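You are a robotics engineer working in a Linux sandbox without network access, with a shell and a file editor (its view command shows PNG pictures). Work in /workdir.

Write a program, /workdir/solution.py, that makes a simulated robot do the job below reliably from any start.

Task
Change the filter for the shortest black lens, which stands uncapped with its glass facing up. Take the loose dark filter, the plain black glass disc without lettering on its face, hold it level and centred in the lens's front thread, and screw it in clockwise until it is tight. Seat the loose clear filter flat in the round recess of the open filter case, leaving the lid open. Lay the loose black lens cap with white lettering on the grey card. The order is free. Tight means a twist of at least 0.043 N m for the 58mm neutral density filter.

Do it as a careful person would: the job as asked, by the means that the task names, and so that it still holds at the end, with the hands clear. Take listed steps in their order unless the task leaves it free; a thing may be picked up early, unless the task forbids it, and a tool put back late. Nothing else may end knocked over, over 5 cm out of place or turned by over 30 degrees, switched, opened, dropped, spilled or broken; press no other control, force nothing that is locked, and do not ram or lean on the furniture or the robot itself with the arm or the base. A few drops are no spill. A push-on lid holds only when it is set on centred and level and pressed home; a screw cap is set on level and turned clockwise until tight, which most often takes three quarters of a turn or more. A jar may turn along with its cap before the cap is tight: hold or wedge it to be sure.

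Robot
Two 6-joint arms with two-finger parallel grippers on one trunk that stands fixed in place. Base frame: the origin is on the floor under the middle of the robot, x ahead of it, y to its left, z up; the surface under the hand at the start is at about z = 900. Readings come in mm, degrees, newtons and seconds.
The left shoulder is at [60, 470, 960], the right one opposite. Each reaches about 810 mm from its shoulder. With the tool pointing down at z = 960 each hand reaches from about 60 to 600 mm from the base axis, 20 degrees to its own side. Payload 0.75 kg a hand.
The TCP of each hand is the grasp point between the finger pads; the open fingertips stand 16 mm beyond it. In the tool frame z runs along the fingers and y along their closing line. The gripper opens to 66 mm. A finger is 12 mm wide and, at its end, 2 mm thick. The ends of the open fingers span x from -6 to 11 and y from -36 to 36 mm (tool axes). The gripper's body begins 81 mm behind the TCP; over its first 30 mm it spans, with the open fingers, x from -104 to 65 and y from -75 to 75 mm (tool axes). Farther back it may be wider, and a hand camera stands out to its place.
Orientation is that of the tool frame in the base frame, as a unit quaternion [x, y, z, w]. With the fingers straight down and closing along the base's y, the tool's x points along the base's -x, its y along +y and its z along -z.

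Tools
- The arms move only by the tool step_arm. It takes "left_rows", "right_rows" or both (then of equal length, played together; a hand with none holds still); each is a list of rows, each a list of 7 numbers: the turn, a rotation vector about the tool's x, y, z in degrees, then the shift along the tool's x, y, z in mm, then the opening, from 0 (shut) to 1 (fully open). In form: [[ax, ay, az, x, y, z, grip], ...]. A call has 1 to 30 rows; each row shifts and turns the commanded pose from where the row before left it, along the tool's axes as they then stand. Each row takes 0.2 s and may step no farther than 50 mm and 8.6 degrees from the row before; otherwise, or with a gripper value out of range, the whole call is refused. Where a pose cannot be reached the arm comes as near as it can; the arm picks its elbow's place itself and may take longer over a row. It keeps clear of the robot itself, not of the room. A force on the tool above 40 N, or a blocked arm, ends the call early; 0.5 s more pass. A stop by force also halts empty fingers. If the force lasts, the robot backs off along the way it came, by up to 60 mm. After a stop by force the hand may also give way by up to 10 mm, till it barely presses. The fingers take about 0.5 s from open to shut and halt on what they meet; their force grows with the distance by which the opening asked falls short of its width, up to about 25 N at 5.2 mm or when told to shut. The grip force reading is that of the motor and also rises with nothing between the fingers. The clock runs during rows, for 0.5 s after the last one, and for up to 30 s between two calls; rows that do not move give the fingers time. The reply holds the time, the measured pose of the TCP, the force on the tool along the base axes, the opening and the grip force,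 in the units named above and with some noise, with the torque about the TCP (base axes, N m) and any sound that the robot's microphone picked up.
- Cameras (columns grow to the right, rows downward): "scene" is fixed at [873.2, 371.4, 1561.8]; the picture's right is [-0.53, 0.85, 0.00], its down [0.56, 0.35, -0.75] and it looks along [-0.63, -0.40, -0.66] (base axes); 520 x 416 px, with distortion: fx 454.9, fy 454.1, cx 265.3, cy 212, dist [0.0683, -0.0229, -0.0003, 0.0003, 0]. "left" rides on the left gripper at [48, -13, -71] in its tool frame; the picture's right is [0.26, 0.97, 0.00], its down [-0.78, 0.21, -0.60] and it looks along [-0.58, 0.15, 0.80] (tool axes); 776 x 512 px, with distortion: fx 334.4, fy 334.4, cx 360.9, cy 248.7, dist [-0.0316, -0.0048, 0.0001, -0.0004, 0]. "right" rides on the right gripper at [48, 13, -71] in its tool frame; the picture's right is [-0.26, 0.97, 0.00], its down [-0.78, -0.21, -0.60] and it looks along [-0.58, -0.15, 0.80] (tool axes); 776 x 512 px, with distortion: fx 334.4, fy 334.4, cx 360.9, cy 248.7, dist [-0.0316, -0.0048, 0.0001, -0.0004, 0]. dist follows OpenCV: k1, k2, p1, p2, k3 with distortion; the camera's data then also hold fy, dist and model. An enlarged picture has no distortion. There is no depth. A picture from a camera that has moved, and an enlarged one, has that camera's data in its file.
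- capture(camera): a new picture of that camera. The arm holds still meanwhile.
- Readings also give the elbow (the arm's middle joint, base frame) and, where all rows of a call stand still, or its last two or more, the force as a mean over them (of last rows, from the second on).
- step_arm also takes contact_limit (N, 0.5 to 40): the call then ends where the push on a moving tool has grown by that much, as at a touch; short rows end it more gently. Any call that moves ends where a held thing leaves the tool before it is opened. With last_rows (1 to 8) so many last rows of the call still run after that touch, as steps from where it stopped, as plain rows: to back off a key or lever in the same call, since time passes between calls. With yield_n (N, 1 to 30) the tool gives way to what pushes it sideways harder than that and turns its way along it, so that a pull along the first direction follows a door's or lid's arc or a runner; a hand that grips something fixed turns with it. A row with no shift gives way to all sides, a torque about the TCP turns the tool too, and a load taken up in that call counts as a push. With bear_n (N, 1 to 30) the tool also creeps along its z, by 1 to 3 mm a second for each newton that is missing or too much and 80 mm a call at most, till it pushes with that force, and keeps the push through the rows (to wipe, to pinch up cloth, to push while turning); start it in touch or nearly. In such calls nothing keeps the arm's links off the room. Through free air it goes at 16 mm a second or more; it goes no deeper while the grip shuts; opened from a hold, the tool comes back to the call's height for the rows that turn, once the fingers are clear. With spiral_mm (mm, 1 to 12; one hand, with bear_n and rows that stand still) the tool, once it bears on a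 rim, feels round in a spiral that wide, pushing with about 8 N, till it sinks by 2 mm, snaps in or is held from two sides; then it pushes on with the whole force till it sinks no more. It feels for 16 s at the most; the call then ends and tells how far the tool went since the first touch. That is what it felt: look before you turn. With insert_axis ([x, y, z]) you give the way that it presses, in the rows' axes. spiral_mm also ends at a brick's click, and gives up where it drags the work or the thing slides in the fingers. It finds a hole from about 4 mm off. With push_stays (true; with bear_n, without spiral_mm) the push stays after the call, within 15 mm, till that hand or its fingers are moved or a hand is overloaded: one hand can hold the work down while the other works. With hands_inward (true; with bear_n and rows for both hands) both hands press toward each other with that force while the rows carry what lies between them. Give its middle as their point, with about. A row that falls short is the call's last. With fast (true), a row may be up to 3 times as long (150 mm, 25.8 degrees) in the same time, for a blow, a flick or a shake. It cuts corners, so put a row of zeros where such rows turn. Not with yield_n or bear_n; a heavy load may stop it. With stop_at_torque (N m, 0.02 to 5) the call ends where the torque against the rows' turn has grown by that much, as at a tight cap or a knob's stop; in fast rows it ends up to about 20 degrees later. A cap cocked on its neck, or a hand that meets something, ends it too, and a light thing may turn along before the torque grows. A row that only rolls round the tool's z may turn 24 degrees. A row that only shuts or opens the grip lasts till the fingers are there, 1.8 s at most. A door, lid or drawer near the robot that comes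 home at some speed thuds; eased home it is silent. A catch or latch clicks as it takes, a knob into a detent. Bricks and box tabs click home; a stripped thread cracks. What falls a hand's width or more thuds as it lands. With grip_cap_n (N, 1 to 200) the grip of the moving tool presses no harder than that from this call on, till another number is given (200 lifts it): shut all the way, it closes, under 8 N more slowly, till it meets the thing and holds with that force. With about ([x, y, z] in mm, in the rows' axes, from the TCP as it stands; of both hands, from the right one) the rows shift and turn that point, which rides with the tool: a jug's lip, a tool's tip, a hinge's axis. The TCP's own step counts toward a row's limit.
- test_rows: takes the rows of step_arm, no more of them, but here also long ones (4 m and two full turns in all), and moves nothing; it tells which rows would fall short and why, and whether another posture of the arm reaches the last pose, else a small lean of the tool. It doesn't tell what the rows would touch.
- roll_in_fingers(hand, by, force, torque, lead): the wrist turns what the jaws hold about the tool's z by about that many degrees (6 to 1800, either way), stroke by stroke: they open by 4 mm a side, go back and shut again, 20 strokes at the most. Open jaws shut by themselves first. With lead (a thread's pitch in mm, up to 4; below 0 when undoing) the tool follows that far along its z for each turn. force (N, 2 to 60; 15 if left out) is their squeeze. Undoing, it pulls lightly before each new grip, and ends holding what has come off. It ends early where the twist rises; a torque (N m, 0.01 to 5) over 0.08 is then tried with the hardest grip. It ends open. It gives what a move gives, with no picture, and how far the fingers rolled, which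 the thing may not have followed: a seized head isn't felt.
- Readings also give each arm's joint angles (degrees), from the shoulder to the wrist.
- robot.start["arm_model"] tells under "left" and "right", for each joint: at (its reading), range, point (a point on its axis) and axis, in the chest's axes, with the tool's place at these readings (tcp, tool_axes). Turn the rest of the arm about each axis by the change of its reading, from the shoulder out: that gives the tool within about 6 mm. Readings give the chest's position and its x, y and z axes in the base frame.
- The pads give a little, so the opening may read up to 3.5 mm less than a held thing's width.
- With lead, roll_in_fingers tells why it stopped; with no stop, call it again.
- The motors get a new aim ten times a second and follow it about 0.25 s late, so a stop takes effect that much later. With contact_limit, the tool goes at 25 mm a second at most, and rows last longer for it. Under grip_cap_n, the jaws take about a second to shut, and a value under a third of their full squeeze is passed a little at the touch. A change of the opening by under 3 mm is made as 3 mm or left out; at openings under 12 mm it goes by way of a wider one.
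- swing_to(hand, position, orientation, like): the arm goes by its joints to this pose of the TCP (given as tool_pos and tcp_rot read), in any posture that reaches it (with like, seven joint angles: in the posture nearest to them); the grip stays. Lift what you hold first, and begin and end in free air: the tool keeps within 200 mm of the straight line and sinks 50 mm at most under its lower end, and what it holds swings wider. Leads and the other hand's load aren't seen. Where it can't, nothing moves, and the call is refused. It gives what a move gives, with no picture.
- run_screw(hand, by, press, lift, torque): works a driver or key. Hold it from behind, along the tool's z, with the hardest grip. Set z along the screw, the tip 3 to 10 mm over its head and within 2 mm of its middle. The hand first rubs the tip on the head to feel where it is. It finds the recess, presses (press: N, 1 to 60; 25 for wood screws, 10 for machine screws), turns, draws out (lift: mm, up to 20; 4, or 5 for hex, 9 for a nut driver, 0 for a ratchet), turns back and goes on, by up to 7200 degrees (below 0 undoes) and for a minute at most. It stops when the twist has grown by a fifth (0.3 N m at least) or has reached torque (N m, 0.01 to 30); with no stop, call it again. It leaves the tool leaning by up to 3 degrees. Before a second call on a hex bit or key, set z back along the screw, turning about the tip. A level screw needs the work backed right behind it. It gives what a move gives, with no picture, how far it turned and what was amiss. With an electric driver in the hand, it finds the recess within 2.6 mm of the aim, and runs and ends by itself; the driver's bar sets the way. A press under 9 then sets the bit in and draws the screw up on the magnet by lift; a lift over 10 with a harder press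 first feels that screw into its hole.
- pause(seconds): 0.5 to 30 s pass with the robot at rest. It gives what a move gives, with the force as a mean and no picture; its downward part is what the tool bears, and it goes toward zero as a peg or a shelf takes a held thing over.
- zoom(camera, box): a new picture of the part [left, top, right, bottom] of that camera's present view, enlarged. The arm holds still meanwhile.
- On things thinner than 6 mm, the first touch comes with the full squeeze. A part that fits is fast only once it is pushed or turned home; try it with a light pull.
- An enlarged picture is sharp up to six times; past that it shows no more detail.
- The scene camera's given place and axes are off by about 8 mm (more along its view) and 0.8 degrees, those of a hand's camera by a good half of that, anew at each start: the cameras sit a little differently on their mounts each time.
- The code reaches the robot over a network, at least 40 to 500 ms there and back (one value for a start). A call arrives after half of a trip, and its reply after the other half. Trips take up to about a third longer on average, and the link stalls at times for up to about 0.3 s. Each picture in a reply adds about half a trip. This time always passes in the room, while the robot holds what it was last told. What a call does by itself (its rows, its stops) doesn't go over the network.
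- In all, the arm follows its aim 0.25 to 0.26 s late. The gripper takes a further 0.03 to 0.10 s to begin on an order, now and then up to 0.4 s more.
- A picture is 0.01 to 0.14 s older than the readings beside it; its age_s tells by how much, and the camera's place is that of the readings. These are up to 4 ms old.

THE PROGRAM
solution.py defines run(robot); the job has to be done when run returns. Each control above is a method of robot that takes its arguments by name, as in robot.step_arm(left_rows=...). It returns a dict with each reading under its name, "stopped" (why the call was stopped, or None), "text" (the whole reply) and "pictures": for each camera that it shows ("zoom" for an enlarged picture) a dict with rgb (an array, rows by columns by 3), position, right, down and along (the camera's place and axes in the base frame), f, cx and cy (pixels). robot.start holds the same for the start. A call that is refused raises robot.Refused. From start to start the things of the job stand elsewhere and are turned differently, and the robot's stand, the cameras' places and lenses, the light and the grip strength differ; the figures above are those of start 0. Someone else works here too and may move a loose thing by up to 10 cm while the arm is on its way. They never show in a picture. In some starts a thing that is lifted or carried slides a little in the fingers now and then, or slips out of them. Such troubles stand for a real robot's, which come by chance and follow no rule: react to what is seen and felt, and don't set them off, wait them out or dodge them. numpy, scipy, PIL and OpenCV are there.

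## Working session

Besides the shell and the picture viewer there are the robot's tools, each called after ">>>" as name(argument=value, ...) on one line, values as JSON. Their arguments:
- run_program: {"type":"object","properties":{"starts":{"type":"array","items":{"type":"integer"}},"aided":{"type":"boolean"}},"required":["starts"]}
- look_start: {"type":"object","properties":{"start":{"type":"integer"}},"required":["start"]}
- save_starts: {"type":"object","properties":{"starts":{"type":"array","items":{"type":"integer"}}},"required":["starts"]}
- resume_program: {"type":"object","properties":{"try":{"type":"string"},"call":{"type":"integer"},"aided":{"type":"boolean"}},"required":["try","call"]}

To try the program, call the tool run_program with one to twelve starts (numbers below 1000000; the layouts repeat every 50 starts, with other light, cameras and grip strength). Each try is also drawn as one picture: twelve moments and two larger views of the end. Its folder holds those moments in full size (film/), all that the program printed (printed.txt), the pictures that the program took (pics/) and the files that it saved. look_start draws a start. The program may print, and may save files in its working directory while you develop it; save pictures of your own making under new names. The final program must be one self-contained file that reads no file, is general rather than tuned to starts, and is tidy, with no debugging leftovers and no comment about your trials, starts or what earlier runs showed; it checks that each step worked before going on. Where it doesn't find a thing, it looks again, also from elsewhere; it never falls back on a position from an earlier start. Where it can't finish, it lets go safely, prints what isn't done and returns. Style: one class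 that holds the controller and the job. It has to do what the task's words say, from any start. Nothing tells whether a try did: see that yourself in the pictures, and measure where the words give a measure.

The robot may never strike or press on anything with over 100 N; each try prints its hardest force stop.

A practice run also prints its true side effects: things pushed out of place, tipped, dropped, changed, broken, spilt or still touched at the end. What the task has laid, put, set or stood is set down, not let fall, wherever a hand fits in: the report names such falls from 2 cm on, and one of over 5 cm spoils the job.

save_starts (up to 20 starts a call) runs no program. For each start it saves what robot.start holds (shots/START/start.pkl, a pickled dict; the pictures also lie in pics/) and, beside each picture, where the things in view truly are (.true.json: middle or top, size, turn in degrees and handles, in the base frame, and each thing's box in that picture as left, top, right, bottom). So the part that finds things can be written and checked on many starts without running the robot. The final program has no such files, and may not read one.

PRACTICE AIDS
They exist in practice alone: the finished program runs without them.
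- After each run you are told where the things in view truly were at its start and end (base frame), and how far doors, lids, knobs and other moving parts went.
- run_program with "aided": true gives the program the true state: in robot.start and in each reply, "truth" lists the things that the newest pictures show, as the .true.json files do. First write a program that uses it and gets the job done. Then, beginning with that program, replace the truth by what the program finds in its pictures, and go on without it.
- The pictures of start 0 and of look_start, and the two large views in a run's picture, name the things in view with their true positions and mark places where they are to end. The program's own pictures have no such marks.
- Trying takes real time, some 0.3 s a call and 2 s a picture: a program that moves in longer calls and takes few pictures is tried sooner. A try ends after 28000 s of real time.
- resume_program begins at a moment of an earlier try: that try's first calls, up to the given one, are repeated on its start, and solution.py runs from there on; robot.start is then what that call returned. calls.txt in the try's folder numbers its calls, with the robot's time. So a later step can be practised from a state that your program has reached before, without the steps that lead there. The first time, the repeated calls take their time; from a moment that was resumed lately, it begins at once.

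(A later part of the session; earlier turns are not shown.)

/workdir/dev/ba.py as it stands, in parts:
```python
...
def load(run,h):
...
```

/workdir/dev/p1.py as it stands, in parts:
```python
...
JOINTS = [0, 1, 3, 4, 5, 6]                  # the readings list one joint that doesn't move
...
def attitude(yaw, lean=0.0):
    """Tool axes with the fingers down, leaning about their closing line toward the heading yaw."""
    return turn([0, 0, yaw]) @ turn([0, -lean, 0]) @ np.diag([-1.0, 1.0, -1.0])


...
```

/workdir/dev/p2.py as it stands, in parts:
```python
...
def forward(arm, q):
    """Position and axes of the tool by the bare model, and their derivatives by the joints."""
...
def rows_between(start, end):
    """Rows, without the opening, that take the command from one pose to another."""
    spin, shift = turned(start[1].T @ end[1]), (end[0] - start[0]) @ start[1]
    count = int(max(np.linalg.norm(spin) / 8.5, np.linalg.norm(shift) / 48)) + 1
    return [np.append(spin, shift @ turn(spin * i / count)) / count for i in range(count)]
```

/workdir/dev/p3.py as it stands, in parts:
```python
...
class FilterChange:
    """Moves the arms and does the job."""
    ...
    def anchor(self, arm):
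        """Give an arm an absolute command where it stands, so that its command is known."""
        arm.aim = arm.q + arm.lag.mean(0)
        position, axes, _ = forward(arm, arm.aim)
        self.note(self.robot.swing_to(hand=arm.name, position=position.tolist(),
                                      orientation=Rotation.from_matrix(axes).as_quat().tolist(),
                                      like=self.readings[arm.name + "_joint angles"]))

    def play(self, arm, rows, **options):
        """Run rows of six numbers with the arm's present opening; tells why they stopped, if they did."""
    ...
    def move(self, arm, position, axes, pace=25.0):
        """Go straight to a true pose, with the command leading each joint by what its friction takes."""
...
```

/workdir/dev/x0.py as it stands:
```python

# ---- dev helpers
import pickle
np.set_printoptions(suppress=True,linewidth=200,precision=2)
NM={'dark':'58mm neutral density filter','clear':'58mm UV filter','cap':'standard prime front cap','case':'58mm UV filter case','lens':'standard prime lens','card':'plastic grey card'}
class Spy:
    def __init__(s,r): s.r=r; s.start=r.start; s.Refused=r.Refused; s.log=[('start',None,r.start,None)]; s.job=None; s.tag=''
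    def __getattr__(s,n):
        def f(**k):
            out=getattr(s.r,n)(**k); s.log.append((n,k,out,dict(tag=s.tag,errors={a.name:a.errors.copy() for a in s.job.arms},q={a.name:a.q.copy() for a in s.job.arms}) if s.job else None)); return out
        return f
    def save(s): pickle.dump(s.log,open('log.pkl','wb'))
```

>>> run_program(starts=[0], aided=true)

```text
start 0: the program ran to its end; ended at 95 s after 55 calls; force stops 0; side effects: none; picture: runs/009_start0/film.png
truly, at the start (base frame, mm): standard prime lens middle [380.0, -120.0, 936.0], turned -90.0 degrees; 58mm UV filter middle [405.0, 121.0, 903.0], turned 66.0 degrees; 58mm UV filter case top [511.0, 247.0, 903.0], turned -131.0 degrees; standard prime front cap middle [284.0, -168.0, 904.0], turned -169.0 degrees; plastic grey card middle [530.0, -71.0, 901.0], turned 84.0 degrees; standard lens focus ring middle [380.0, -120.0, 949.0], turned to 0.0 degrees (shut 0.0, open 110.0); standard prime rear cap middle [380.0, -120.0, 907.0], turned -90.0 degrees; 58mm neutral density filter middle [450.0, -220.0, 903.0], turned -90.0 degrees; 58mm UV filter case lid middle [451.0, 298.0, 905.0], turned to 175.0 degrees (shut 0.0, open 175.0); 58mm UV filter case middle [511.0, 247.0, 904.0], turned -131.0 degrees
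truly, at the end (base frame, mm): standard prime lens middle [402.0, -105.0, 936.0], turned -115.0 degrees; 58mm UV filter middle [405.0, 121.0, 903.0], turned 66.0 degrees; 58mm UV filter case top [511.0, 247.0, 903.0], turned -131.0 degrees; standard prime front cap middle [284.0, -168.0, 904.0], turned -169.0 degrees; plastic grey card middle [530.0, -71.0, 901.0], turned 84.0 degrees; standard lens focus ring middle [402.0, -105.0, 949.0], turned to -0.0 degrees (shut 0.0, open 110.0); standard prime rear cap middle [402.0, -105.0, 907.0], turned -115.0 degrees; 58mm neutral density filter middle [450.0, -220.0, 903.0], turned -90.0 degrees; 58mm neutral density filter case lid middle [650.0, -227.0, 922.0], turned to -0.0 degrees (shut 0.0, open 175.0); 58mm neutral density filter case middle [652.0, -227.0, 913.0], turned -71.0 degrees; 77mm polarizing filter case lid middle [711.0, -205.0, 923.0], turned to -0.0 degrees (shut 0.0, open 175.0); 77mm polarizer ring middle [711.0, -205.0, 920.0], turned to -0.0 degrees (shut 0.0, open 360.0); 77mm polarizing filter middle [712.0, -205.0, 916.0], turned -56.0 degrees; 77mm polarizing filter case middle [713.0, -205.0, 914.0], turned -71.0 degrees; 58mm polarizer ring middle [757.0, 37.0, 923.0], turned to 0.0 degrees (shut 0.0, open 360.0); 58mm polarizing filter middle [757.0, 37.0, 919.0], turned -28.0 degrees
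truly, parts that move: standard lens focus ring turns from 0 (shut) to 110 (open) degrees: 0 at the start, 0 to 0 on the way, -0 at the end; 58mm UV filter case lid turns from 0 (shut) to 175 (open) degrees: 175 at the start, 175 to 175 on the way, 175 at the end; 58mm neutral density filter case lid turns from 0 (shut) to 175 (open) degrees: -0 at the start, -0 to -0 on the way, -0 at the end; 77mm polarizing filter case lid turns from 0 (shut) to 175 (open) degrees: -0 at the start, -0 to -0 on the way, -0 at the end; 77mm polarizer ring turns from 0 (shut) to 360 (open) degrees: -0 at the start, -0 to -0 on the way, -0 at the end; 77mm UV filter case lid turns from 0 (shut) to 175 (open) degrees: -0 at the start, -0 to -0 on the way, -0 at the end; 58mm polarizing filter case lid turns from 0 (shut) to 175 (open) degrees: -0 at the start, -0 to -0 on the way, -0 at the end; 58mm polarizer ring turns from 0 (shut) to 360 (open) degrees: 0 at the start, 0 to 0 on the way, 0 at the end
0.21  0.68 -0.71] [-0.41  0.46  0.14] lag [-0.15 -1.84 -1.43 -0.24 -0.94 -0.12] [ 0.08 -1.23  0.87  0.14  0.3   0.16] 59.5
    [  1.59   0.3  -11.3 ] [-0.88  0.23 -0.19] lag [-0.15 -2.76 -1.43  0.09 -0.4  -0.12] [ 0.08 -1.23  0.39  0.14  0.3   0.04] 60.7
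    [0.9  0.81 2.81] [ 0.28 -0.33 -0.03] lag [-0.15 -3.   -0.43  0.09 -0.4  -0.14] [ 0.08 -1.23  0.39  0.25 -0.05  0.04] 61.9
    [-0.3   0.51  1.8 ] [ 0.29  0.   -0.01] lag [-0.15 -2.92 -0.43  0.08 -0.45 -0.14] [ 0.08 -1.23  0.6   0.09 -0.05  0.04] 63.1
[ 380.  -20. 1010.] 140 10
    [-1.71 -1.01 -2.3 ] [-0.16  0.09 -0.15] lag [-0.26 -2.49 -1.59  0.14  0.1  -0.39] [-0.03 -0.81 -0.56  0.16  0.5  -0.21] 73.6
    [0.29 0.49 4.9 ] [ 0.63 -0.35 -0.22] lag [-0.25 -2.49 -1.44  0.11  0.1  -0.6 ] [-0.03 -0.4  -0.56  0.14  0.66 -0.21] 74.8
    [-0.9  -0.7   2.71] [ 0.16 -0.02  0.24] lag [-0.25 -2.49 -1.44 -0.01  0.1  -0.37] [-0.03 -0.01 -0.72  0.14  0.57 -0.21] 76.1
    [0.8  1.69 1.9 ] [ 0.51 -0.27  0.22] lag [-0.25 -2.49 -1.12 -0.12  0.36 -0.37] [-0.03 -0.02 -0.72  0.14  0.57  0.01] 77.5
    [ 1.08 -0.52  3.7 ] [-0.04 -0.33 -0.08] lag [-0.25 -2.49 -1.12  0.14  0.02 -0.37] [-0.03 -0.02  0.01  0.17  0.36 -0.02] 78.7
[ 520.  -60. 1000.] 40 28
    [ 0.91  0.29 -1.1 ] [ 0.11 -0.08  0.06] lag [-0.19 -2.61 -1.17  0.05  0.32 -0.23] [ 0.04 -0.14 -0.03  0.08  0.66  0.11] 83.5
    [-0.31 -0.71 -1.3 ] [-0.12  0.3  -0.1 ] lag [-0.19 -2.68 -1.21 -0.03  0.32 -0.23] [ 0.09 -0.14 -0.03  0.08  0.47  0.06] 84.7
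    [0.18 0.69 4.6 ] [ 0.35 -0.42 -0.11] lag [-0.19 -2.4  -0.99  0.08  0.37 -0.23] [ 0.02 -0.14 -0.03  0.08  0.47  0.06] 85.9
    [-1.92 -1.91 -3.51] [-0.51  0.56 -0.1 ] lag [-0.19 -2.4  -0.99  0.08  0.24 -0.35] [ 0.02 -0.03 -0.67  0.14  0.37  0.06] 87.1
    [-0.21 -1.31 -3.71] [-0.64  0.34 -0.1 ] lag [-0.19 -2.4  -0.99  0.08 -0.15 -0.47] [ 0.02 -0.31 -0.67  0.45  0.37  0.06] 88.3
[520. -60. 930.] 40 25
    [1.3 0.9 3.8] [ 0.42 -0.54  0.19] lag [-0.19 -2.15 -0.9   0.01  0.19 -0.22] [ 0.02 -0.07 -0.58  0.39  0.71  0.32] 90.1
    [-0.98 -0.79 -1.1 ] [-0.16  0.39 -0.36] lag [-0.19 -2.15 -0.9   0.05  0.19 -0.22] [ 0.   -0.09 -0.64  0.39  0.39 -0.1 ] 91.3
    [-1.29 -0.39 -0.59] [-0.17  0.43 -0.25] lag [-0.24 -2.18 -0.83  0.05 -0.28 -0.54] [ 0.   -0.09 -0.64  0.36  0.39 -0.1 ] 92.5
    [ 0.02 -0.29  0.5 ] [0.01 0.14 0.28] lag [-0.14 -2.19 -0.83  0.05 -0.51 -0.1 ] [ 0.   -0.09 -0.49  0.36  0.39 -0.08] 93.8
    [ 0.4  -0.09  1.  ] [0.12 0.02 0.28] lag [-0.14 -2.19 -0.83 -0.27 -0.61 -0.1 ] [ 0.12 -0.09 -0.36  0.36  0.39  0.41] 95.0
```

```bash
cd /workdir; head -42 runs/009_start0/printed.txt; head -20 runs/009_start0/calls.txt | cut -c1-300
```

```text
anchor moved [-0.   -0.11 -0.17 -0.07  0.11 -0.01] aim-q [ 0.   -1.14 -0.28  0.07 -0.11  0.01] 0.8
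anchor moved [ 0.03 -0.    0.    0.01  0.    0.02] aim-q [-0.03 -1.25 -0.45 -0.01 -0.   -0.02] 1.6
[ 400. -250. 1000.] 0 0
    [-0.1   0.71 -1.1 ] [ 0.1  -0.01  0.  ] lag [-0.23 -2.35 -1.25 -0.27 -0.24 -0.34] [ 0.11 -0.25  0.05  0.13  0.76  0.26] 12.2
    [ 1.2 -2.3  4.5] [-0.21 -0.47  0.09] lag [-0.07 -1.99 -0.87  0.13 -0.24 -0.34] [ 0.11 -0.25  0.05  0.16  0.31  0.26] 13.4
    [ 0.3  -0.49  1.1 ] [-0.01 -0.04  0.11] lag [-0.07 -1.99 -0.87  0.13 -0.41 -0.34] [ 0.18 -0.2   0.2   0.19  0.31  0.42] 14.7
    [-0.29 -0.01 -0.9 ] [-0.09  0.04  0.11] lag [-0.07 -1.99 -0.87  0.13 -0.33 -0.34] [ 0.13 -0.23  0.07  0.24  0.31  0.48] 15.8
    [-0.2  0.8  0.7] [0.22 0.13 0.11] lag [-0.05 -2.01 -0.71 -0.02 -0.33 -0.34] [ 0.13 -0.23  0.07  0.13  0.18  0.48] 17.0
[ 400. -250.  940.] 0 0
    [0.4  0.51 0.8 ] [ 0.31 -0.01 -0.5 ] lag [ 0.04 -1.96 -0.62 -0.29 -0.3  -0.65] [ 0.23 -0.18  0.16 -0.15  0.21  0.17] 18.9
    [-1.31 -0.4  -1.41] [-0.23  0.17  0.8 ] lag [ 0.04 -1.96 -0.62 -0.18 -0.3   0.01] [ 0.13 -0.2  -0.1  -0.15  0.22  0.17] 20.1
    [-1.1  -0.11 -0.9 ] [-0.21  0.12 -0.1 ] lag [-0.08 -1.98 -0.77 -0.18 -0.3  -0.09] [ 0.13 -0.2  -0.1  -0.03  0.22  0.01] 21.3
    [0.69 0.79 1.4 ] [ 0.01 -0.24 -0.11] lag [-0.18 -1.94 -0.54 -0.18 -0.35 -0.34] [ 0.13 -0.2  -0.1   0.1   0.22  0.01] 22.5
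    [0.9  0.8  0.61] [ 0.1  -0.4  -0.11] lag [-0.28 -1.94 -0.54 -0.18 -0.06 -0.6 ] [ 0.13 -0.13 -0.07  0.24  0.22  0.01] 23.7
[ 400. -250.  925.] 0 0
    [ 0.61  0.1  -0.01] [0.24 0.12 0.47] lag [-0.11 -1.94 -0.54 -0.18 -0.07  0.01] [ 0.13 -0.21  0.05 -0.04  0.22  0.15] 24.9
    [-0.19 -0.31 -1.2 ] [-0.24  0.03 -0.11] lag [-0.11 -2.06 -0.54 -0.04 -0.07 -0.11] [ 0.06 -0.21 -0.02  0.01  0.22  0.01] 26.1
    [-0.3  -0.3  -0.89] [-0.24 -0.   -0.1 ] lag [-0.2  -2.13 -0.63 -0.04 -0.07 -0.37] [ 0.06 -0.21 -0.02  0.23  0.25  0.01] 27.3
    [-0.3 -0.   0.3] [ 0.02  0.24 -0.08] lag [-0.15 -2.18 -0.5  -0.04 -0.07 -0.35] [ 0.06 -0.21 -0.02  0.07  0.25  0.01] 28.6
    [-0.39 -0.09  0.61] [0.18 0.02 0.29] lag [-0.15 -2.02 -0.5  -0.21 -0.04 -0.35] [ 0.12 -0.21 -0.13  0.07  0.25  0.01] 29.8
[ 300. -300. 1000.] 60 0
    [ 1.09 -0.    3.11] [ 0.15 -0.42  0.26] lag [-0.11 -1.77 -0.13 -0.09 -0.21 -0.08] [0.16 0.03 0.23 0.2  0.08 0.28] 33.2
    [-1.12  1.2  -1.7 ] [ 0.06  0.28 -0.28] lag [-0.11 -1.77 -0.13 -0.09 -0.07 -0.12] [-0.01 -0.13  0.06 -0.02  0.08 -0.08] 34.4
    [-1.01  0.1  -0.69] [0.17 0.12 0.24] lag [-0.1  -1.66 -0.39 -0.3  -0.07 -0.08] [-0.01 -0.13  0.06 -0.02  0.21  0.18] 35.6
    [-0.01 -1.5  -0.4 ] [-0.2  -0.15  0.14] lag [-0.1  -1.66 -0.62 -0.04 -0.07 -0.08] [-0.01  0.02  0.06 -0.02  0.3   0.32] 36.8
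    [-0.41 -0.21 -0.49] [-0.23 -0.11 -0.4 ] lag [-0.19 -1.66 -0.74 -0.04 -0.07 -0.31] [-0.1   0.05  0.06  0.23  0.35 -0.08] 38.0
[ 300. -300.  930.] 60 0
    [ 0.   -0.2  -0.09] [-0.06  0.29  0.1 ] lag [-0.08 -1.82 -0.59 -0.18 -0.34 -0.03] [ 0.02 -0.1   0.21  0.1   0.08  0.2 ] 40.0
    [-0.4  -0.51 -0.  ] [0.   0.14 0.12] lag [-0.08 -1.78 -0.59 -0.27 -0.45 -0.03] [ 0.11 -0.1   0.17  0.1   0.08  0.46] 41.2
    [0.7  0.3  0.01] [ 0.2  -0.11 -0.26] lag [-0.08 -1.78 -0.59 -0.38 -0.24 -0.03] [ 0.21 -0.11  0.17  0.1   0.08  0.35] 42.4
    [ 0.5   0.69 -0.09] [-0.09 -0.3   0.24] lag [-0.08 -1.78 -0.59 -0.11 -0.24 -0.14] [-0.01 -0.11  0.17  0.1   0.29  0.35] 43.6
    [-0.51  0.2  -0.28] [-0.07  0.12  0.26] lag [-0.16 -1.83 -0.59 -0.11 -0.24  0.05] [-0.01 -0.11  0.17  0.08  0.22  0.35] 44.8
[ 380.  -20. 1000.] -90 5
    [ 1.4  -1.32 -3.21] [-0.36  0.06 -0.05] lag [-0.01 -1.98 -0.93  0.04 -0.08  0.16] [ 0.13 -0.25 -0.18  0.23  0.38  0.46] 52.2
    [-0.58 -0.17 -1.69] [-0.11  0.35 -0.38] lag [-0.01 -2.08 -1.04  0.04 -0.08  0.09] [ 0.16 -0.25 -0.18  0.04  0.31  0.16] 53.5
    [0.5  2.21 4.6 ] [ 0.62 -0.34 -0.17] lag [-0.01 -2.23 -0.18 -0.02 -0.34 -0.16] [ 0.09 -0.25  0.07  0.04  0.31  0.16] 54.7
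    [ 0.49  0.79 -1.31] [ 0.03 -0.22  0.08] lag [-0.08 -2.29 -0.18  0.04  0.03 -0.12] [ 0.09 -0.25 -0.08  0.14  0.31  0.16] 55.9
    [ 0.08  0.28 -1.2 ] [-0.07 -0.13  0.08] lag [-0.14 -2.3  -0.39  0.04  0.03 -0.12] [ 0.09 -0.25 -0.08  0.29  0.55  0.16] 57.1
[380. -20. 990.] -90 0
    [-1.91 -1.62 -2.41] [-0.42  0.47  0.09] lag [-0.15 -1.84 -1.75 -0.1   0.3  -0.12] [ 0.08  0.22 -1.43  0.14  0.82  0.16] 58.3
    [-0.21  0.68 -0.71] [-0.41  0.46  0.14] lag [-0.15 -1.84 -1.43 -0.24 -0.94 -0.12] [ 0.08 -1.23  0.87  0.14  0.3   0.16] 59.5
    [  1.59   0.3  -11.3 ] [-0.88  0.23 -0.19] lag [-0.15 -2.76 -1.43  0.09 -0.4  -0.12] [ 0.08 -1.23  0.39  0.14  0.3   0.04] 60.7
1 0.8 s swing_to
2 1.6 s swing_to
3 8.2 s step_arm
4 12.2 s step_arm
5 13.4 s step_arm
6 14.7 s step_arm
7 15.8 s step_arm
8 17.0 s step_arm
9 18.9 s step_arm
10 20.1 s step_arm
11 21.3 s step_arm
12 22.5 s step_arm
13 23.7 s step_arm
14 24.9 s step_arm
15 26.1 s step_arm
16 27.3 s step_arm
17 28.6 s step_arm
18 29.8 s step_arm
19 33.2 s step_arm
20 34.4 s step_arm
```

```bash
cd /workdir/dev; cat > x2.py <<'E'
def run(robot):
    spy=Spy(robot); j=FilterChange(spy); spy.job=j; L,R=j.arms; rec=[]
    def step(d,tag,still=1):
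        aim=R.aim+d; rows=rows_between(forward(R,R.aim),forward(R,aim)); R.aim=aim
        j.play(R,rows+[np.zeros(6)]*still); rec.append((tag,j.readings['time_s'],R.aim.copy(),R.q.copy(),np.array(j.readings['right_joint angles'])[JOINTS]))
    try:
        j.anchor(R)
        j.move(R,np.array([400,-250,1040.]),attitude(0))
        for i in range(5): step(np.zeros(6),'hold')
        for k,(sz,n) in enumerate(((.05,10),(.15,18),(.1,16),(.05,12),(.08,14),(.06,14))):
            for sg in (1,-1):
                for i in range(n): step(np.eye(6)[k]*sz*sg,'j%d'%k)
        for k in range(6):
            for sg in (1,-1):
                step(np.eye(6)[k]*4*sg,'big%d'%k,0)
                for i in range(3): step(np.zeros(6),'big%d'%k,0)
    finally: pickle.dump(rec,open('rec.pkl','wb'))
E
cat p1.py p2.py p3.py x0.py x2.py > ../solution.py
```

```text
(no output)
```

>>> run_program(starts=[0])

```text
start 0: the program ran to its end; ended at 217 s after 223 calls; force stops 0; side effects: none; picture: runs/010_start0/film.png
truly, at the start (base frame, mm): standard prime lens middle [380.0, -120.0, 936.0], turned -90.0 degrees; 58mm UV filter middle [405.0, 121.0, 903.0], turned 66.0 degrees; 58mm UV filter case top [511.0, 247.0, 903.0], turned -131.0 degrees; standard prime front cap middle [284.0, -168.0, 904.0], turned -169.0 degrees; plastic grey card middle [530.0, -71.0, 901.0], turned 84.0 degrees; standard lens focus ring middle [380.0, -120.0, 949.0], turned to 0.0 degrees (shut 0.0, open 110.0); standard prime rear cap middle [380.0, -120.0, 907.0], turned -90.0 degrees; 58mm neutral density filter middle [450.0, -220.0, 903.0], turned -90.0 degrees; 58mm UV filter case lid middle [451.0, 298.0, 905.0], turned to 175.0 degrees (shut 0.0, open 175.0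); 58mm UV filter case middle [511.0, 247.0, 904.0], turned -131.0 degrees
truly, at the end (base frame, mm): standard prime lens middle [380.0, -120.0, 936.0], turned -90.0 degrees; 58mm UV filter middle [405.0, 121.0, 903.0], turned 66.0 degrees; 58mm UV filter case top [511.0, 247.0, 903.0], turned -131.0 degrees; standard prime front cap middle [284.0, -168.0, 904.0], turned -169.0 degrees; plastic grey card middle [530.0, -71.0, 901.0], turned 84.0 degrees; standard prime focus switch middle [385.0, -158.0, 931.0], slid to 0.0 (shut 0.0, open 4.0); 58mm neutral density filter middle [450.0, -220.0, 903.0], turned -90.0 degrees; standard lens focus ring middle [380.0, -120.0, 949.0], turned to 0.0 degrees (shut 0.0, open 110.0); standard prime rear cap middle [380.0, -120.0, 907.0], turned -90.0 degrees; 58mm neutral density filter case lid middle [650.0, -227.0, 922.0], turned to -0.0 degrees (shut 0.0, open 175.0); 58mm neutral density filter case middle [652.0, -227.0, 913.0], turned -71.0 degrees; 77mm polarizing filter case lid middle [711.0, -205.0, 923.0], turned to -0.0 degrees (shut 0.0, open 175.0); 77mm polarizer ring middle [711.0, -205.0, 920.0], turned to -0.0 degrees (shut 0.0, open 360.0); 77mm polarizing filter middle [712.0, -205.0, 916.0], turned -56.0 degrees; 77mm polarizing filter case middle [713.0, -205.0, 914.0], turned -71.0 degrees; 58mm UV filter case lid middle [451.0, 298.0, 905.0], turned to 175.0 degrees (shut 0.0, open 175.0)
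truly, parts that move: standard lens focus ring turns from 0 (shut) to 110 (open) degrees: 0 at the start, 0 to 0 on the way, 0 at the end; 58mm UV filter case lid turns from 0 (shut) to 175 (open) degrees: 175 at the start, 175 to 175 on the way, 175 at the end; 58mm neutral density filter case lid turns from 0 (shut) to 175 (open) degrees: -0 at the start, -0 to -0 on the way, -0 at the end; 77mm polarizing filter case lid turns from 0 (shut) to 175 (open) degrees: -0 at the start, -0 to -0 on the way, -0 at the end; 77mm polarizer ring turns from 0 (shut) to 360 (open) degrees: -0 at the start, -0 to -0 on the way, -0 at the end; standard prime focus switch slides from 0 (shut) to 4 (open) mm: 0 at the start, 0 to 0 on the way, 0 at the end
```

```bash
cd /workdir; cat > dev/plot.py <<'E'
import numpy as np,cv2
COL=[(200,0,0),(0,0,220),(0,150,0),(0,140,200),(180,0,180),(90,90,90)]
def plot(series,title='',W=500,H=260,x=None):
    im=np.full((H,W,3),255,np.uint8); a=np.concatenate([np.asarray(s,float) for s in series]); lo,hi=np.nanmin(a),np.nanmax(a); hi=max(hi,lo+1e-6)
    st=10**np.floor(np.log10((hi-lo)/2.5)); st*=5 if (hi-lo)/st>14 else 2 if (hi-lo)/st>8 else 1
    Y=lambda v:H-12-(np.asarray(v)-lo)/(hi-lo)*(H-34)
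    for g in np.arange(np.ceil(lo/st)*st,hi,st):
        cv2.line(im,(40,int(Y(g))),(W,int(Y(g))),(225,225,225)); cv2.putText(im,'%.4g'%round(g,6),(0,int(Y(g))+4),0,.38,(0,0,0))
    for s,c in zip(series,COL*3):
        X=np.arange(len(s)) if x is None else np.asarray(x,float); X=45+(X-X.min())/max(np.ptp(X),1e-9)*(W-55)
        P=np.c_[X,Y(s)]; P=P[np.isfinite(P).all(1)].astype(np.int32); cv2.polylines(im,[P],False,c,1,cv2.LINE_AA)
        for p in P: cv2.circle(im,tuple(map(int,p)),2,c,-1)
    cv2.putText(im,title,(45,13),0,.45,(0,0,0)); return im
def sheet(T,cols,name):
    T=T+[0*T[0]+255]*(-len(T)%cols); cv2.imwrite(name,np.vstack([np.hstack(T[i:i+cols]) for i in range(0,len(T),cols)]))
E
cd dev; python3 - <<'E'
import pickle,numpy as np
from plot import *
np.set_printoptions(suppress=True,linewidth=200,precision=2)
rec=pickle.load(open('../runs/010_start0/rec.pkl','rb')); T=[]
for k in range(6):
    r=[x for x in rec if x[0]=='j%d'%k]; A=np.array([x[2] for x in r]); Q=np.array([x[3] for x in r])
    T.append(plot([A[:,k]-Q[0,k],Q[:,k]-Q[0,k]],'joint %d aim,q'%k)); print(k,'others moved',np.ptp(Q,axis=0))
sheet(T,3,'../v/a.png')
for x in rec:
    if x[0][0]!='j': print(x[0],x[1],x[2]-x[3])
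E
```

```text
0 others moved [0.28 0.15 0.52 0.06 0.47 0.23]
1 others moved [0.2  2.27 0.24 0.08 0.45 0.11]
2 others moved [0.08 0.65 1.68 0.09 0.6  0.04]
3 others moved [0.2  0.24 0.15 0.6  0.4  0.32]
4 others moved [0.07 0.17 0.11 0.05 0.76 0.03]
5 others moved [0.08 0.07 0.13 0.09 0.32 0.72]
hold 5.4 [-0.16 -0.41  0.38  0.08 -0.5  -0.16]
hold 6.4 [-0.15 -0.4   0.32  0.09 -0.51 -0.15]
hold 7.4 [-0.17 -0.41  0.29  0.13 -0.49 -0.16]
hold 8.4 [-0.16 -0.42  0.26  0.13 -0.47 -0.16]
hold 9.4 [-0.13 -0.43  0.22  0.12 -0.47 -0.14]
big0 178.9 [ 0.35 -1.   -0.33  0.02 -0.02 -0.07]
big0 179.7 [ 0.14 -1.02 -0.35  0.02  0.   -0.06]
big0 180.6 [ 0.13 -1.01 -0.36  0.02 -0.01 -0.07]
big0 181.3 [ 0.12 -1.02 -0.35  0.02 -0.   -0.07]
big0 182.2 [-0.27 -0.96 -0.36  0.07  0.08 -0.04]
big0 182.9 [-0.17 -0.95 -0.39  0.03  0.14  0.  ]
big0 183.8 [-0.18 -0.94 -0.41  0.08  0.16 -0.  ]
big0 184.5 [-0.18 -0.94 -0.42  0.08  0.17 -0.  ]
big1 185.3 [-0.1  -0.04 -0.35  0.03  0.07 -0.02]
big1 186.2 [-0.09 -0.26 -0.36 -0.04  0.06  0.04]
big1 187.0 [-0.09 -0.27 -0.34 -0.03  0.07  0.05]
big1 187.8 [-0.1  -0.3  -0.31 -0.04  0.03  0.04]
big1 188.6 [-0.14 -2.43 -0.31  0.03  0.09 -0.04]
big1 189.4 [-0.15 -2.29 -0.31  0.06  0.09 -0.04]
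big1 190.2 [-0.13 -2.24 -0.34  0.04  0.12 -0.03]
big1 191.0 [-0.13 -2.22 -0.32  0.04  0.11 -0.03]
big2 191.8 [-0.12 -2.08  0.17  0.06  0.12 -0.02]
big2 192.6 [-0.1  -2.08  0.14  0.03  0.1  -0.01]
big2 193.3 [-0.1  -2.06  0.12  0.03  0.09 -0.01]
big2 194.2 [-0.1  -2.04  0.12  0.03  0.08 -0.01]
big2 195.0 [-0.1  -2.02 -0.53 -0.01 -0.22 -0.02]
big2 195.8 [-0.1  -2.   -0.41  0.02 -0.24 -0.01]
big2 196.6 [-0.12 -1.99 -0.37  0.07 -0.25 -0.03]
big2 197.4 [-0.12 -2.02 -0.31  0.07 -0.23 -0.03]
big3 198.2 [-0.13 -1.95 -0.34  0.23 -0.18 -0.05]
big3 199.0 [-0.14 -1.92 -0.32  0.1  -0.16 -0.06]
big3 199.8 [-0.11 -1.89 -0.33  0.07 -0.11 -0.04]
big3 200.6 [-0.08 -1.91 -0.28  0.03 -0.13 -0.03]
big3 201.4 [-0.09 -1.91 -0.24 -0.29 -0.21 -0.  ]
big3 202.2 [-0.07 -1.89 -0.23 -0.2  -0.18  0.  ]
big3 203.0 [-0.07 -1.84 -0.26 -0.2  -0.13  0.  ]
big3 203.8 [-0.08 -1.83 -0.27 -0.17 -0.1  -0.  ]
big4 204.6 [-0.1  -1.84 -0.22 -0.19  0.46 -0.02]
big4 205.4 [-0.1  -1.84 -0.21 -0.17  0.33 -0.02]
big4 206.2 [-0.1  -1.83 -0.2  -0.17  0.32 -0.02]
big4 207.1 [-0.1  -1.79 -0.23 -0.17  0.33 -0.02]
big4 207.9 [-0.04 -1.77 -0.24 -0.17 -0.57 -0.04]
big4 208.8 [-0.02 -1.75 -0.24 -0.21 -0.51 -0.03]
big4 209.5 [-0.03 -1.74 -0.2  -0.18 -0.51 -0.03]
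big4 210.3 [-0.01 -1.75 -0.17 -0.18 -0.5  -0.03]
big5 211.1 [-0.05 -1.72 -0.18 -0.19 -0.01  0.32]
big5 211.9 [-0.05 -1.7  -0.21 -0.19  0.01  0.32]
big5 212.8 [-0.02 -1.68 -0.23 -0.21  0.02  0.34]
big5 213.6 [-0.03 -1.65 -0.25 -0.18  0.05  0.33]
big5 214.4 [ 0.   -1.65 -0.24 -0.23  0.03 -0.18]
big5 215.2 [ 0.   -1.64 -0.24 -0.22  0.02 -0.12]
big5 216.0 [-0.01 -1.62 -0.25 -0.19  0.04 -0.13]
big5 216.8 [-0.01 -1.61 -0.24 -0.19  0.04 -0.13]
```

View /workdir/v/a.png

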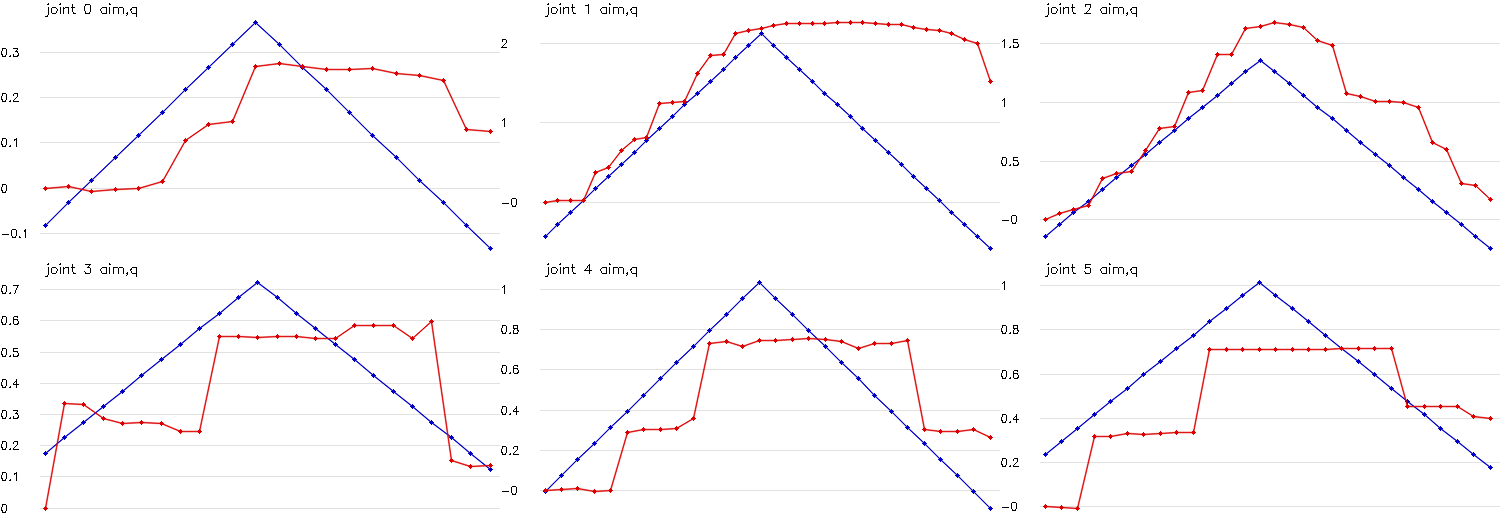

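```bash
cd /workdir/dev; sed -e 's/j.play(R,rows+\[np.zeros(6)\]\*still)/j.play(R,rows+[[0,0,-1.2,0,0,0],[0,0,1.2,0,0,0]]+[np.zeros(6)]*still)/' x2.py > x3.py; cat p1.py p2.py p3.py x0.py x3.py > ../solution.py
```

```text
(no output)
```

>>> run_program(starts=[0], aided=true)

```text
start 0: the program ran to its end; ended at 306 s after 223 calls; force stops 0; side effects: none; picture: runs/011_start0/film.png
truly, at the start (base frame, mm): standard prime lens middle [380.0, -120.0, 936.0], turned -90.0 degrees; 58mm UV filter middle [405.0, 121.0, 903.0], turned 66.0 degrees; 58mm UV filter case top [511.0, 247.0, 903.0], turned -131.0 degrees; standard prime front cap middle [284.0, -168.0, 904.0], turned -169.0 degrees; plastic grey card middle [530.0, -71.0, 901.0], turned 84.0 degrees; standard lens focus ring middle [380.0, -120.0, 949.0], turned to 0.0 degrees (shut 0.0, open 110.0); standard prime rear cap middle [380.0, -120.0, 907.0], turned -90.0 degrees; 58mm neutral density filter middle [450.0, -220.0, 903.0], turned -90.0 degrees; 58mm UV filter case lid middle [451.0, 298.0, 905.0], turned to 175.0 degrees (shut 0.0, open 175.0); 58mm UV filter case middle [511.0, 247.0, 904.0], turned -131.0 degrees
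truly, at the end (base frame, mm): standard prime lens middle [380.0, -120.0, 936.0], turned -90.0 degrees; 58mm UV filter middle [405.0, 121.0, 903.0], turned 66.0 degrees; 58mm UV filter case top [511.0, 247.0, 903.0], turned -131.0 degrees; standard prime front cap middle [284.0, -168.0, 904.0], turned -169.0 degrees; plastic grey card middle [530.0, -71.0, 901.0], turned 84.0 degrees; standard prime focus switch middle [385.0, -158.0, 931.0], slid to 0.0 (shut 0.0, open 4.0); 58mm neutral density filter middle [450.0, -220.0, 903.0], turned -90.0 degrees; standard lens focus ring middle [380.0, -120.0, 949.0], turned to 0.0 degrees (shut 0.0, open 110.0); standard prime rear cap middle [380.0, -120.0, 907.0], turned -90.0 degrees; 58mm neutral density filter case lid middle [650.0, -227.0, 922.0], turned to -0.0 degrees (shut 0.0, open 175.0); 58mm neutral density filter case middle [652.0, -227.0, 913.0], turned -71.0 degrees; 77mm polarizing filter case lid middle [711.0, -205.0, 923.0], turned to -0.0 degrees (shut 0.0, open 175.0); 77mm polarizer ring middle [711.0, -205.0, 920.0], turned to -0.0 degrees (shut 0.0, open 360.0); 77mm polarizing filter middle [712.0, -205.0, 916.0], turned -56.0 degrees; 77mm polarizing filter case middle [713.0, -205.0, 914.0], turned -71.0 degrees; 58mm UV filter case lid middle [451.0, 298.0, 905.0], turned to 175.0 degrees (shut 0.0, open 175.0)
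truly, parts that move: standard lens focus ring turns from 0 (shut) to 110 (open) degrees: 0 at the start, 0 to 0 on the way, 0 at the end; 58mm UV filter case lid turns from 0 (shut) to 175 (open) degrees: 175 at the start, 175 to 175 on the way, 175 at the end; 58mm neutral density filter case lid turns from 0 (shut) to 175 (open) degrees: -0 at the start, -0 to -0 on the way, -0 at the end; 77mm polarizing filter case lid turns from 0 (shut) to 175 (open) degrees: -0 at the start, -0 to -0 on the way, -0 at the end; 77mm polarizer ring turns from 0 (shut) to 360 (open) degrees: -0 at the start, -0 to -0 on the way, -0 at the end; standard prime focus switch slides from 0 (shut) to 4 (open) mm: 0 at the start, 0 to 0 on the way, 0 at the end
```

```bash
cd /workdir/dev; python3 - <<'E'
import pickle,numpy as np
from plot import *
np.set_printoptions(suppress=True,linewidth=200,precision=2)
rec=pickle.load(open('../runs/011_start0/rec.pkl','rb')); T=[]
for k in range(6):
    r=[x for x in rec if x[0]=='j%d'%k]; A=np.array([x[2] for x in r]); Q=np.array([x[3] for x in r])
    T.append(plot([A[:,k]-Q[0,k],Q[:,k]-Q[0,k]],'joint %d aim,q'%k)); print(k,'others moved',np.ptp(Q,axis=0))
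sheet(T,3,'../v/a.png')
for i,x in enumerate([x for x in rec if x[0][0]=='b']):
    if i%4<2: print(x[0],x[1],x[2]-x[3])
E
```

```text
0 others moved [0.24 0.18 0.46 0.11 0.4  0.45]
1 others moved [0.19 2.44 0.29 0.09 0.28 0.51]
2 others moved [0.08 0.81 1.39 0.09 0.3  0.34]
3 others moved [0.19 0.2  0.25 0.56 0.19 0.64]
4 others moved [0.14 0.16 0.21 0.11 1.02 0.49]
5 others moved [0.08 0.05 0.17 0.11 0.3  1.03]
big0 248.8 [ 0.14 -0.95 -0.25 -0.06 -0.09  0.26]
big0 250.0 [ 0.11 -0.96 -0.26 -0.06  0.01  0.29]
big0 253.7 [-0.19 -0.91 -0.25 -0.03 -0.08  0.05]
big0 254.9 [-0.17 -0.89 -0.28 -0.03 -0.04  0.16]
big1 258.5 [-0.07 -0.29 -0.14 -0.03 -0.17  0.32]
big1 259.7 [-0.06 -0.4  -0.11 -0.05 -0.19  0.27]
big1 263.3 [-0.1  -2.26 -0.2  -0.04 -0.01  0.2 ]
big1 264.5 [-0.08 -2.17 -0.2  -0.05 -0.03  0.32]
big2 268.1 [-0.02 -1.95  0.2  -0.05  0.01  0.34]
big2 269.3 [-0.07 -1.92  0.06 -0.04 -0.04  0.27]
big2 272.9 [-0.08 -1.84 -0.86  0.01 -0.01  0.04]
big2 274.1 [-0.08 -1.81 -0.43 -0.02 -0.17 -0.06]
big3 277.8 [-0.06 -1.77 -0.22  0.22 -0.23  0.19]
big3 279.0 [-0.06 -1.7  -0.25  0.21 -0.16  0.03]
big3 282.6 [ 0.01 -1.65 -0.22 -0.1  -0.18  0.46]
big3 283.8 [ 0.01 -1.64 -0.21 -0.1  -0.19  0.36]
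big4 287.4 [ 0.02 -1.56 -0.23 -0.17  0.2   0.57]
big4 288.6 [ 0.01 -1.58 -0.15 -0.14 -0.11  0.35]
big4 292.2 [-0.01 -1.51 -0.2  -0.11 -0.09  0.39]
big4 293.4 [-0.   -1.5  -0.2  -0.11 -0.1   0.29]
big5 297.1 [-0.02 -1.44 -0.26 -0.11 -0.1   0.18]
big5 298.3 [-0.01 -1.4  -0.31 -0.13 -0.03  0.13]
big5 301.9 [-0.03 -1.41 -0.25 -0.06 -0.06  0.29]
big5 303.1 [-0.03 -1.4  -0.24 -0.06 -0.07  0.29]
```

View /workdir/v/a.png

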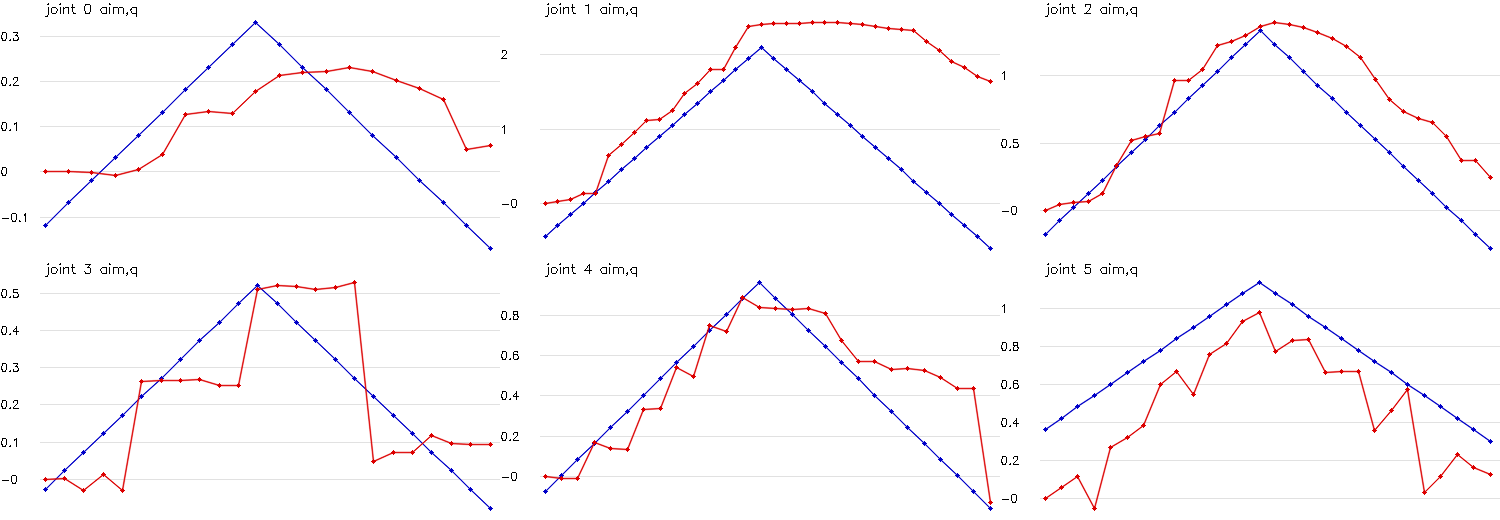

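```bash
cd /workdir/dev; cat > x4.py <<'E'
def run(robot):
    spy=Spy(robot); j=FilterChange(spy); spy.job=j; L,R=j.arms; rec=[]
    def note(tag):
        r=j.readings; rec.append((tag,r['time_s'],R.aim.copy(),R.q.copy(),forward(R,R.q)[2].T@np.r_[np.array(r['right_mean force'])/1000*180/np.pi,r['right_moment']]))
    def step(d,tag,still=4):
        aim=R.aim+d; rows=rows_between(forward(R,R.aim),forward(R,aim)); R.aim=aim
        j.play(R,rows+[np.zeros(6)]*still); note(tag)
    try:
        j.anchor(R)
        j.move(R,np.array([400,-250,1040.]),attitude(0))
        for k,(sz,n) in enumerate(((.05,12),(.15,18),(.1,14),(.08,12),(.08,14),(.08,14))):
            for sg in (1,-1):
                for i in range(n): step(np.eye(6)[k]*sz*sg,'j%d'%k)
        rng=np.random.default_rng(0)
        for i in range(16):
            off=rng.uniform(-.3,.3,6); back=np.array([1,3,2,1.5,1.5,1.5]); goal=R.aim+off
            rows=[]
            for aim in (goal-back,goal-back,goal-back*.5,goal):
                rows+=rows_between(forward(R,R.aim),forward(R,aim)); R.aim=aim
            j.play(R,rows+[np.zeros(6)]*4); note('rep')
    finally: pickle.dump(rec,open('rec.pkl','wb'))
E
cat p1.py p2.py p3.py x0.py x4.py > ../solution.py
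```

```text
(no output)
```

>>> run_program(starts=[0], aided=true)

```text
start 0: the program ran to its end; ended at 310 s after 186 calls; force stops 0; side effects: none; picture: runs/012_start0/film.png
truly, at the start (base frame, mm): standard prime lens middle [380.0, -120.0, 936.0], turned -90.0 degrees; 58mm UV filter middle [405.0, 121.0, 903.0], turned 66.0 degrees; 58mm UV filter case top [511.0, 247.0, 903.0], turned -131.0 degrees; standard prime front cap middle [284.0, -168.0, 904.0], turned -169.0 degrees; plastic grey card middle [530.0, -71.0, 901.0], turned 84.0 degrees; standard lens focus ring middle [380.0, -120.0, 949.0], turned to 0.0 degrees (shut 0.0, open 110.0); standard prime rear cap middle [380.0, -120.0, 907.0], turned -90.0 degrees; 58mm neutral density filter middle [450.0, -220.0, 903.0], turned -90.0 degrees; 58mm UV filter case lid middle [451.0, 298.0, 905.0], turned to 175.0 degrees (shut 0.0, open 175.0); 58mm UV filter case middle [511.0, 247.0, 904.0], turned -131.0 degrees
truly, at the end (base frame, mm): standard prime lens middle [380.0, -120.0, 936.0], turned -90.0 degrees; 58mm UV filter middle [405.0, 121.0, 903.0], turned 66.0 degrees; 58mm UV filter case top [511.0, 247.0, 903.0], turned -131.0 degrees; standard prime front cap middle [284.0, -168.0, 904.0], turned -169.0 degrees; plastic grey card middle [530.0, -71.0, 901.0], turned 84.0 degrees; standard prime focus switch middle [385.0, -158.0, 931.0], slid to 0.0 (shut 0.0, open 4.0); 58mm neutral density filter middle [450.0, -220.0, 903.0], turned -90.0 degrees; standard lens focus ring middle [380.0, -120.0, 949.0], turned to 0.0 degrees (shut 0.0, open 110.0); standard prime rear cap middle [380.0, -120.0, 907.0], turned -90.0 degrees; 58mm neutral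 density filter case lid middle [650.0, -227.0, 922.0], turned to -0.0 degrees (shut 0.0, open 175.0); 58mm neutral density filter case middle [652.0, -227.0, 913.0], turned -71.0 degrees; 77mm polarizing filter case lid middle [711.0, -205.0, 923.0], turned to -0.0 degrees (shut 0.0, open 175.0); 77mm polarizer ring middle [711.0, -205.0, 920.0], turned to -0.0 degrees (shut 0.0, open 360.0); 77mm polarizing filter middle [712.0, -205.0, 916.0], turned -56.0 degrees; 77mm polarizing filter case middle [713.0, -205.0, 914.0], turned -71.0 degrees; 58mm UV filter case lid middle [451.0, 298.0, 905.0], turned to 175.0 degrees (shut 0.0, open 175.0)
truly, parts that move: standard lens focus ring turns from 0 (shut) to 110 (open) degrees: 0 at the start, 0 to 0 on the way, 0 at the end; 58mm UV filter case lid turns from 0 (shut) to 175 (open) degrees: 175 at the start, 175 to 175 on the way, 175 at the end; 58mm neutral density filter case lid turns from 0 (shut) to 175 (open) degrees: -0 at the start, -0 to -0 on the way, -0 at the end; 77mm polarizing filter case lid turns from 0 (shut) to 175 (open) degrees: -0 at the start, -0 to -0 on the way, -0 at the end; 77mm polarizer ring turns from 0 (shut) to 360 (open) degrees: -0 at the start, -0 to -0 on the way, -0 at the end; standard prime focus switch slides from 0 (shut) to 4 (open) mm: 0 at the start, 0 to 0 on the way, 0 at the end
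```

```bash
cd /workdir/dev; python3 - <<'E'
import pickle,numpy as np
from plot import *
np.set_printoptions(suppress=True,linewidth=200,precision=2)
rec=pickle.load(open('../runs/012_start0/rec.pkl','rb')); T=[]
for k in range(6):
    r=[x for x in rec if x[0]=='j%d'%k]; A=np.array([x[2] for x in r]); Q=np.array([x[3] for x in r]); F=np.array([x[4] for x in r])
    T.append(plot([A[:,k]-Q[0,k],Q[:,k]-Q[0,k]],'joint %d aim,q'%k,380)); T.append(plot([F[:,k]],'torque %d'%k,380))
sheet(T,4,'../v/a.png')
for x in rec:
    if x[0]=='rep': print(x[0],x[1],x[2]-x[3],x[4])
E
```

```text
rep 276.9 [ 0.11  0.05 -0.22  0.13  0.38 -0.09] [-0.39 -1.93 -1.85 -0.34 -0.42 -0.04]
rep 279.1 [ 0.04  0.08 -0.22  0.19  0.39 -0.08] [-0.28 -1.95 -1.73 -0.26 -0.51 -0.06]
rep 281.3 [ 0.12 -0.08 -0.07  0.11  0.1   0.31] [-0.24 -1.98 -1.85 -0.26 -0.61 -0.04]
rep 283.5 [ 0.09  0.25 -0.41  0.14  0.39  0.01] [-0.39 -1.97 -1.84 -0.31 -0.39 -0.01]
rep 285.7 [ 0.25 -0.01 -0.15  0.15  0.21  0.2 ] [-0.13 -2.   -1.84 -0.19 -0.58 -0.05]
rep 287.9 [ 0.15  0.14 -0.32  0.22  0.29  0.31] [-0.4  -1.86 -1.76 -0.33 -0.28 -0.04]
rep 290.1 [ 0.    0.11 -0.31  0.2   0.48  0.19] [-0.27 -2.03 -1.86 -0.25 -0.56 -0.02]
rep 292.3 [ 0.13 -0.03 -0.11  0.07  0.2   0.14] [-0.18 -1.86 -1.64 -0.24 -0.5  -0.05]
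rep 294.5 [ 0.16 -0.07 -0.    0.13 -0.04  0.27] [-0.24 -1.95 -1.78 -0.2  -0.4   0.  ]
rep 296.7 [ 0.19 -0.02 -0.12  0.34  0.19  0.11] [-0.16 -1.96 -1.86 -0.21 -0.58 -0.05]
rep 299.0 [ 0.17 -0.24  0.01  0.04  0.    0.35] [-0.24 -1.85 -1.85 -0.26 -0.34 -0.03]
rep 301.2 [ 0.25 -0.17  0.24  0.02 -0.01  0.3 ] [-0.3  -2.   -1.89 -0.25 -0.51 -0.02]
rep 303.4 [ 0.21 -0.22  0.06  0.11 -0.03  0.05] [-0.22 -1.87 -2.05 -0.24 -0.56 -0.02]
rep 305.6 [ 0.15 -0.31  0.42  0.21 -0.06 -0.09] [-0.3  -1.88 -1.78 -0.28 -0.61 -0.04]
rep 307.8 [ 0.2  -0.2   0.1   0.12  0.11  0.1 ] [-0.19 -1.89 -1.94 -0.21 -0.57 -0.05]
rep 310.0 [ 0.07 -0.16  0.03  0.13 -0.04 -0.12] [-0.21 -1.29 -0.41 -0.26  0.18 -0.01]
```

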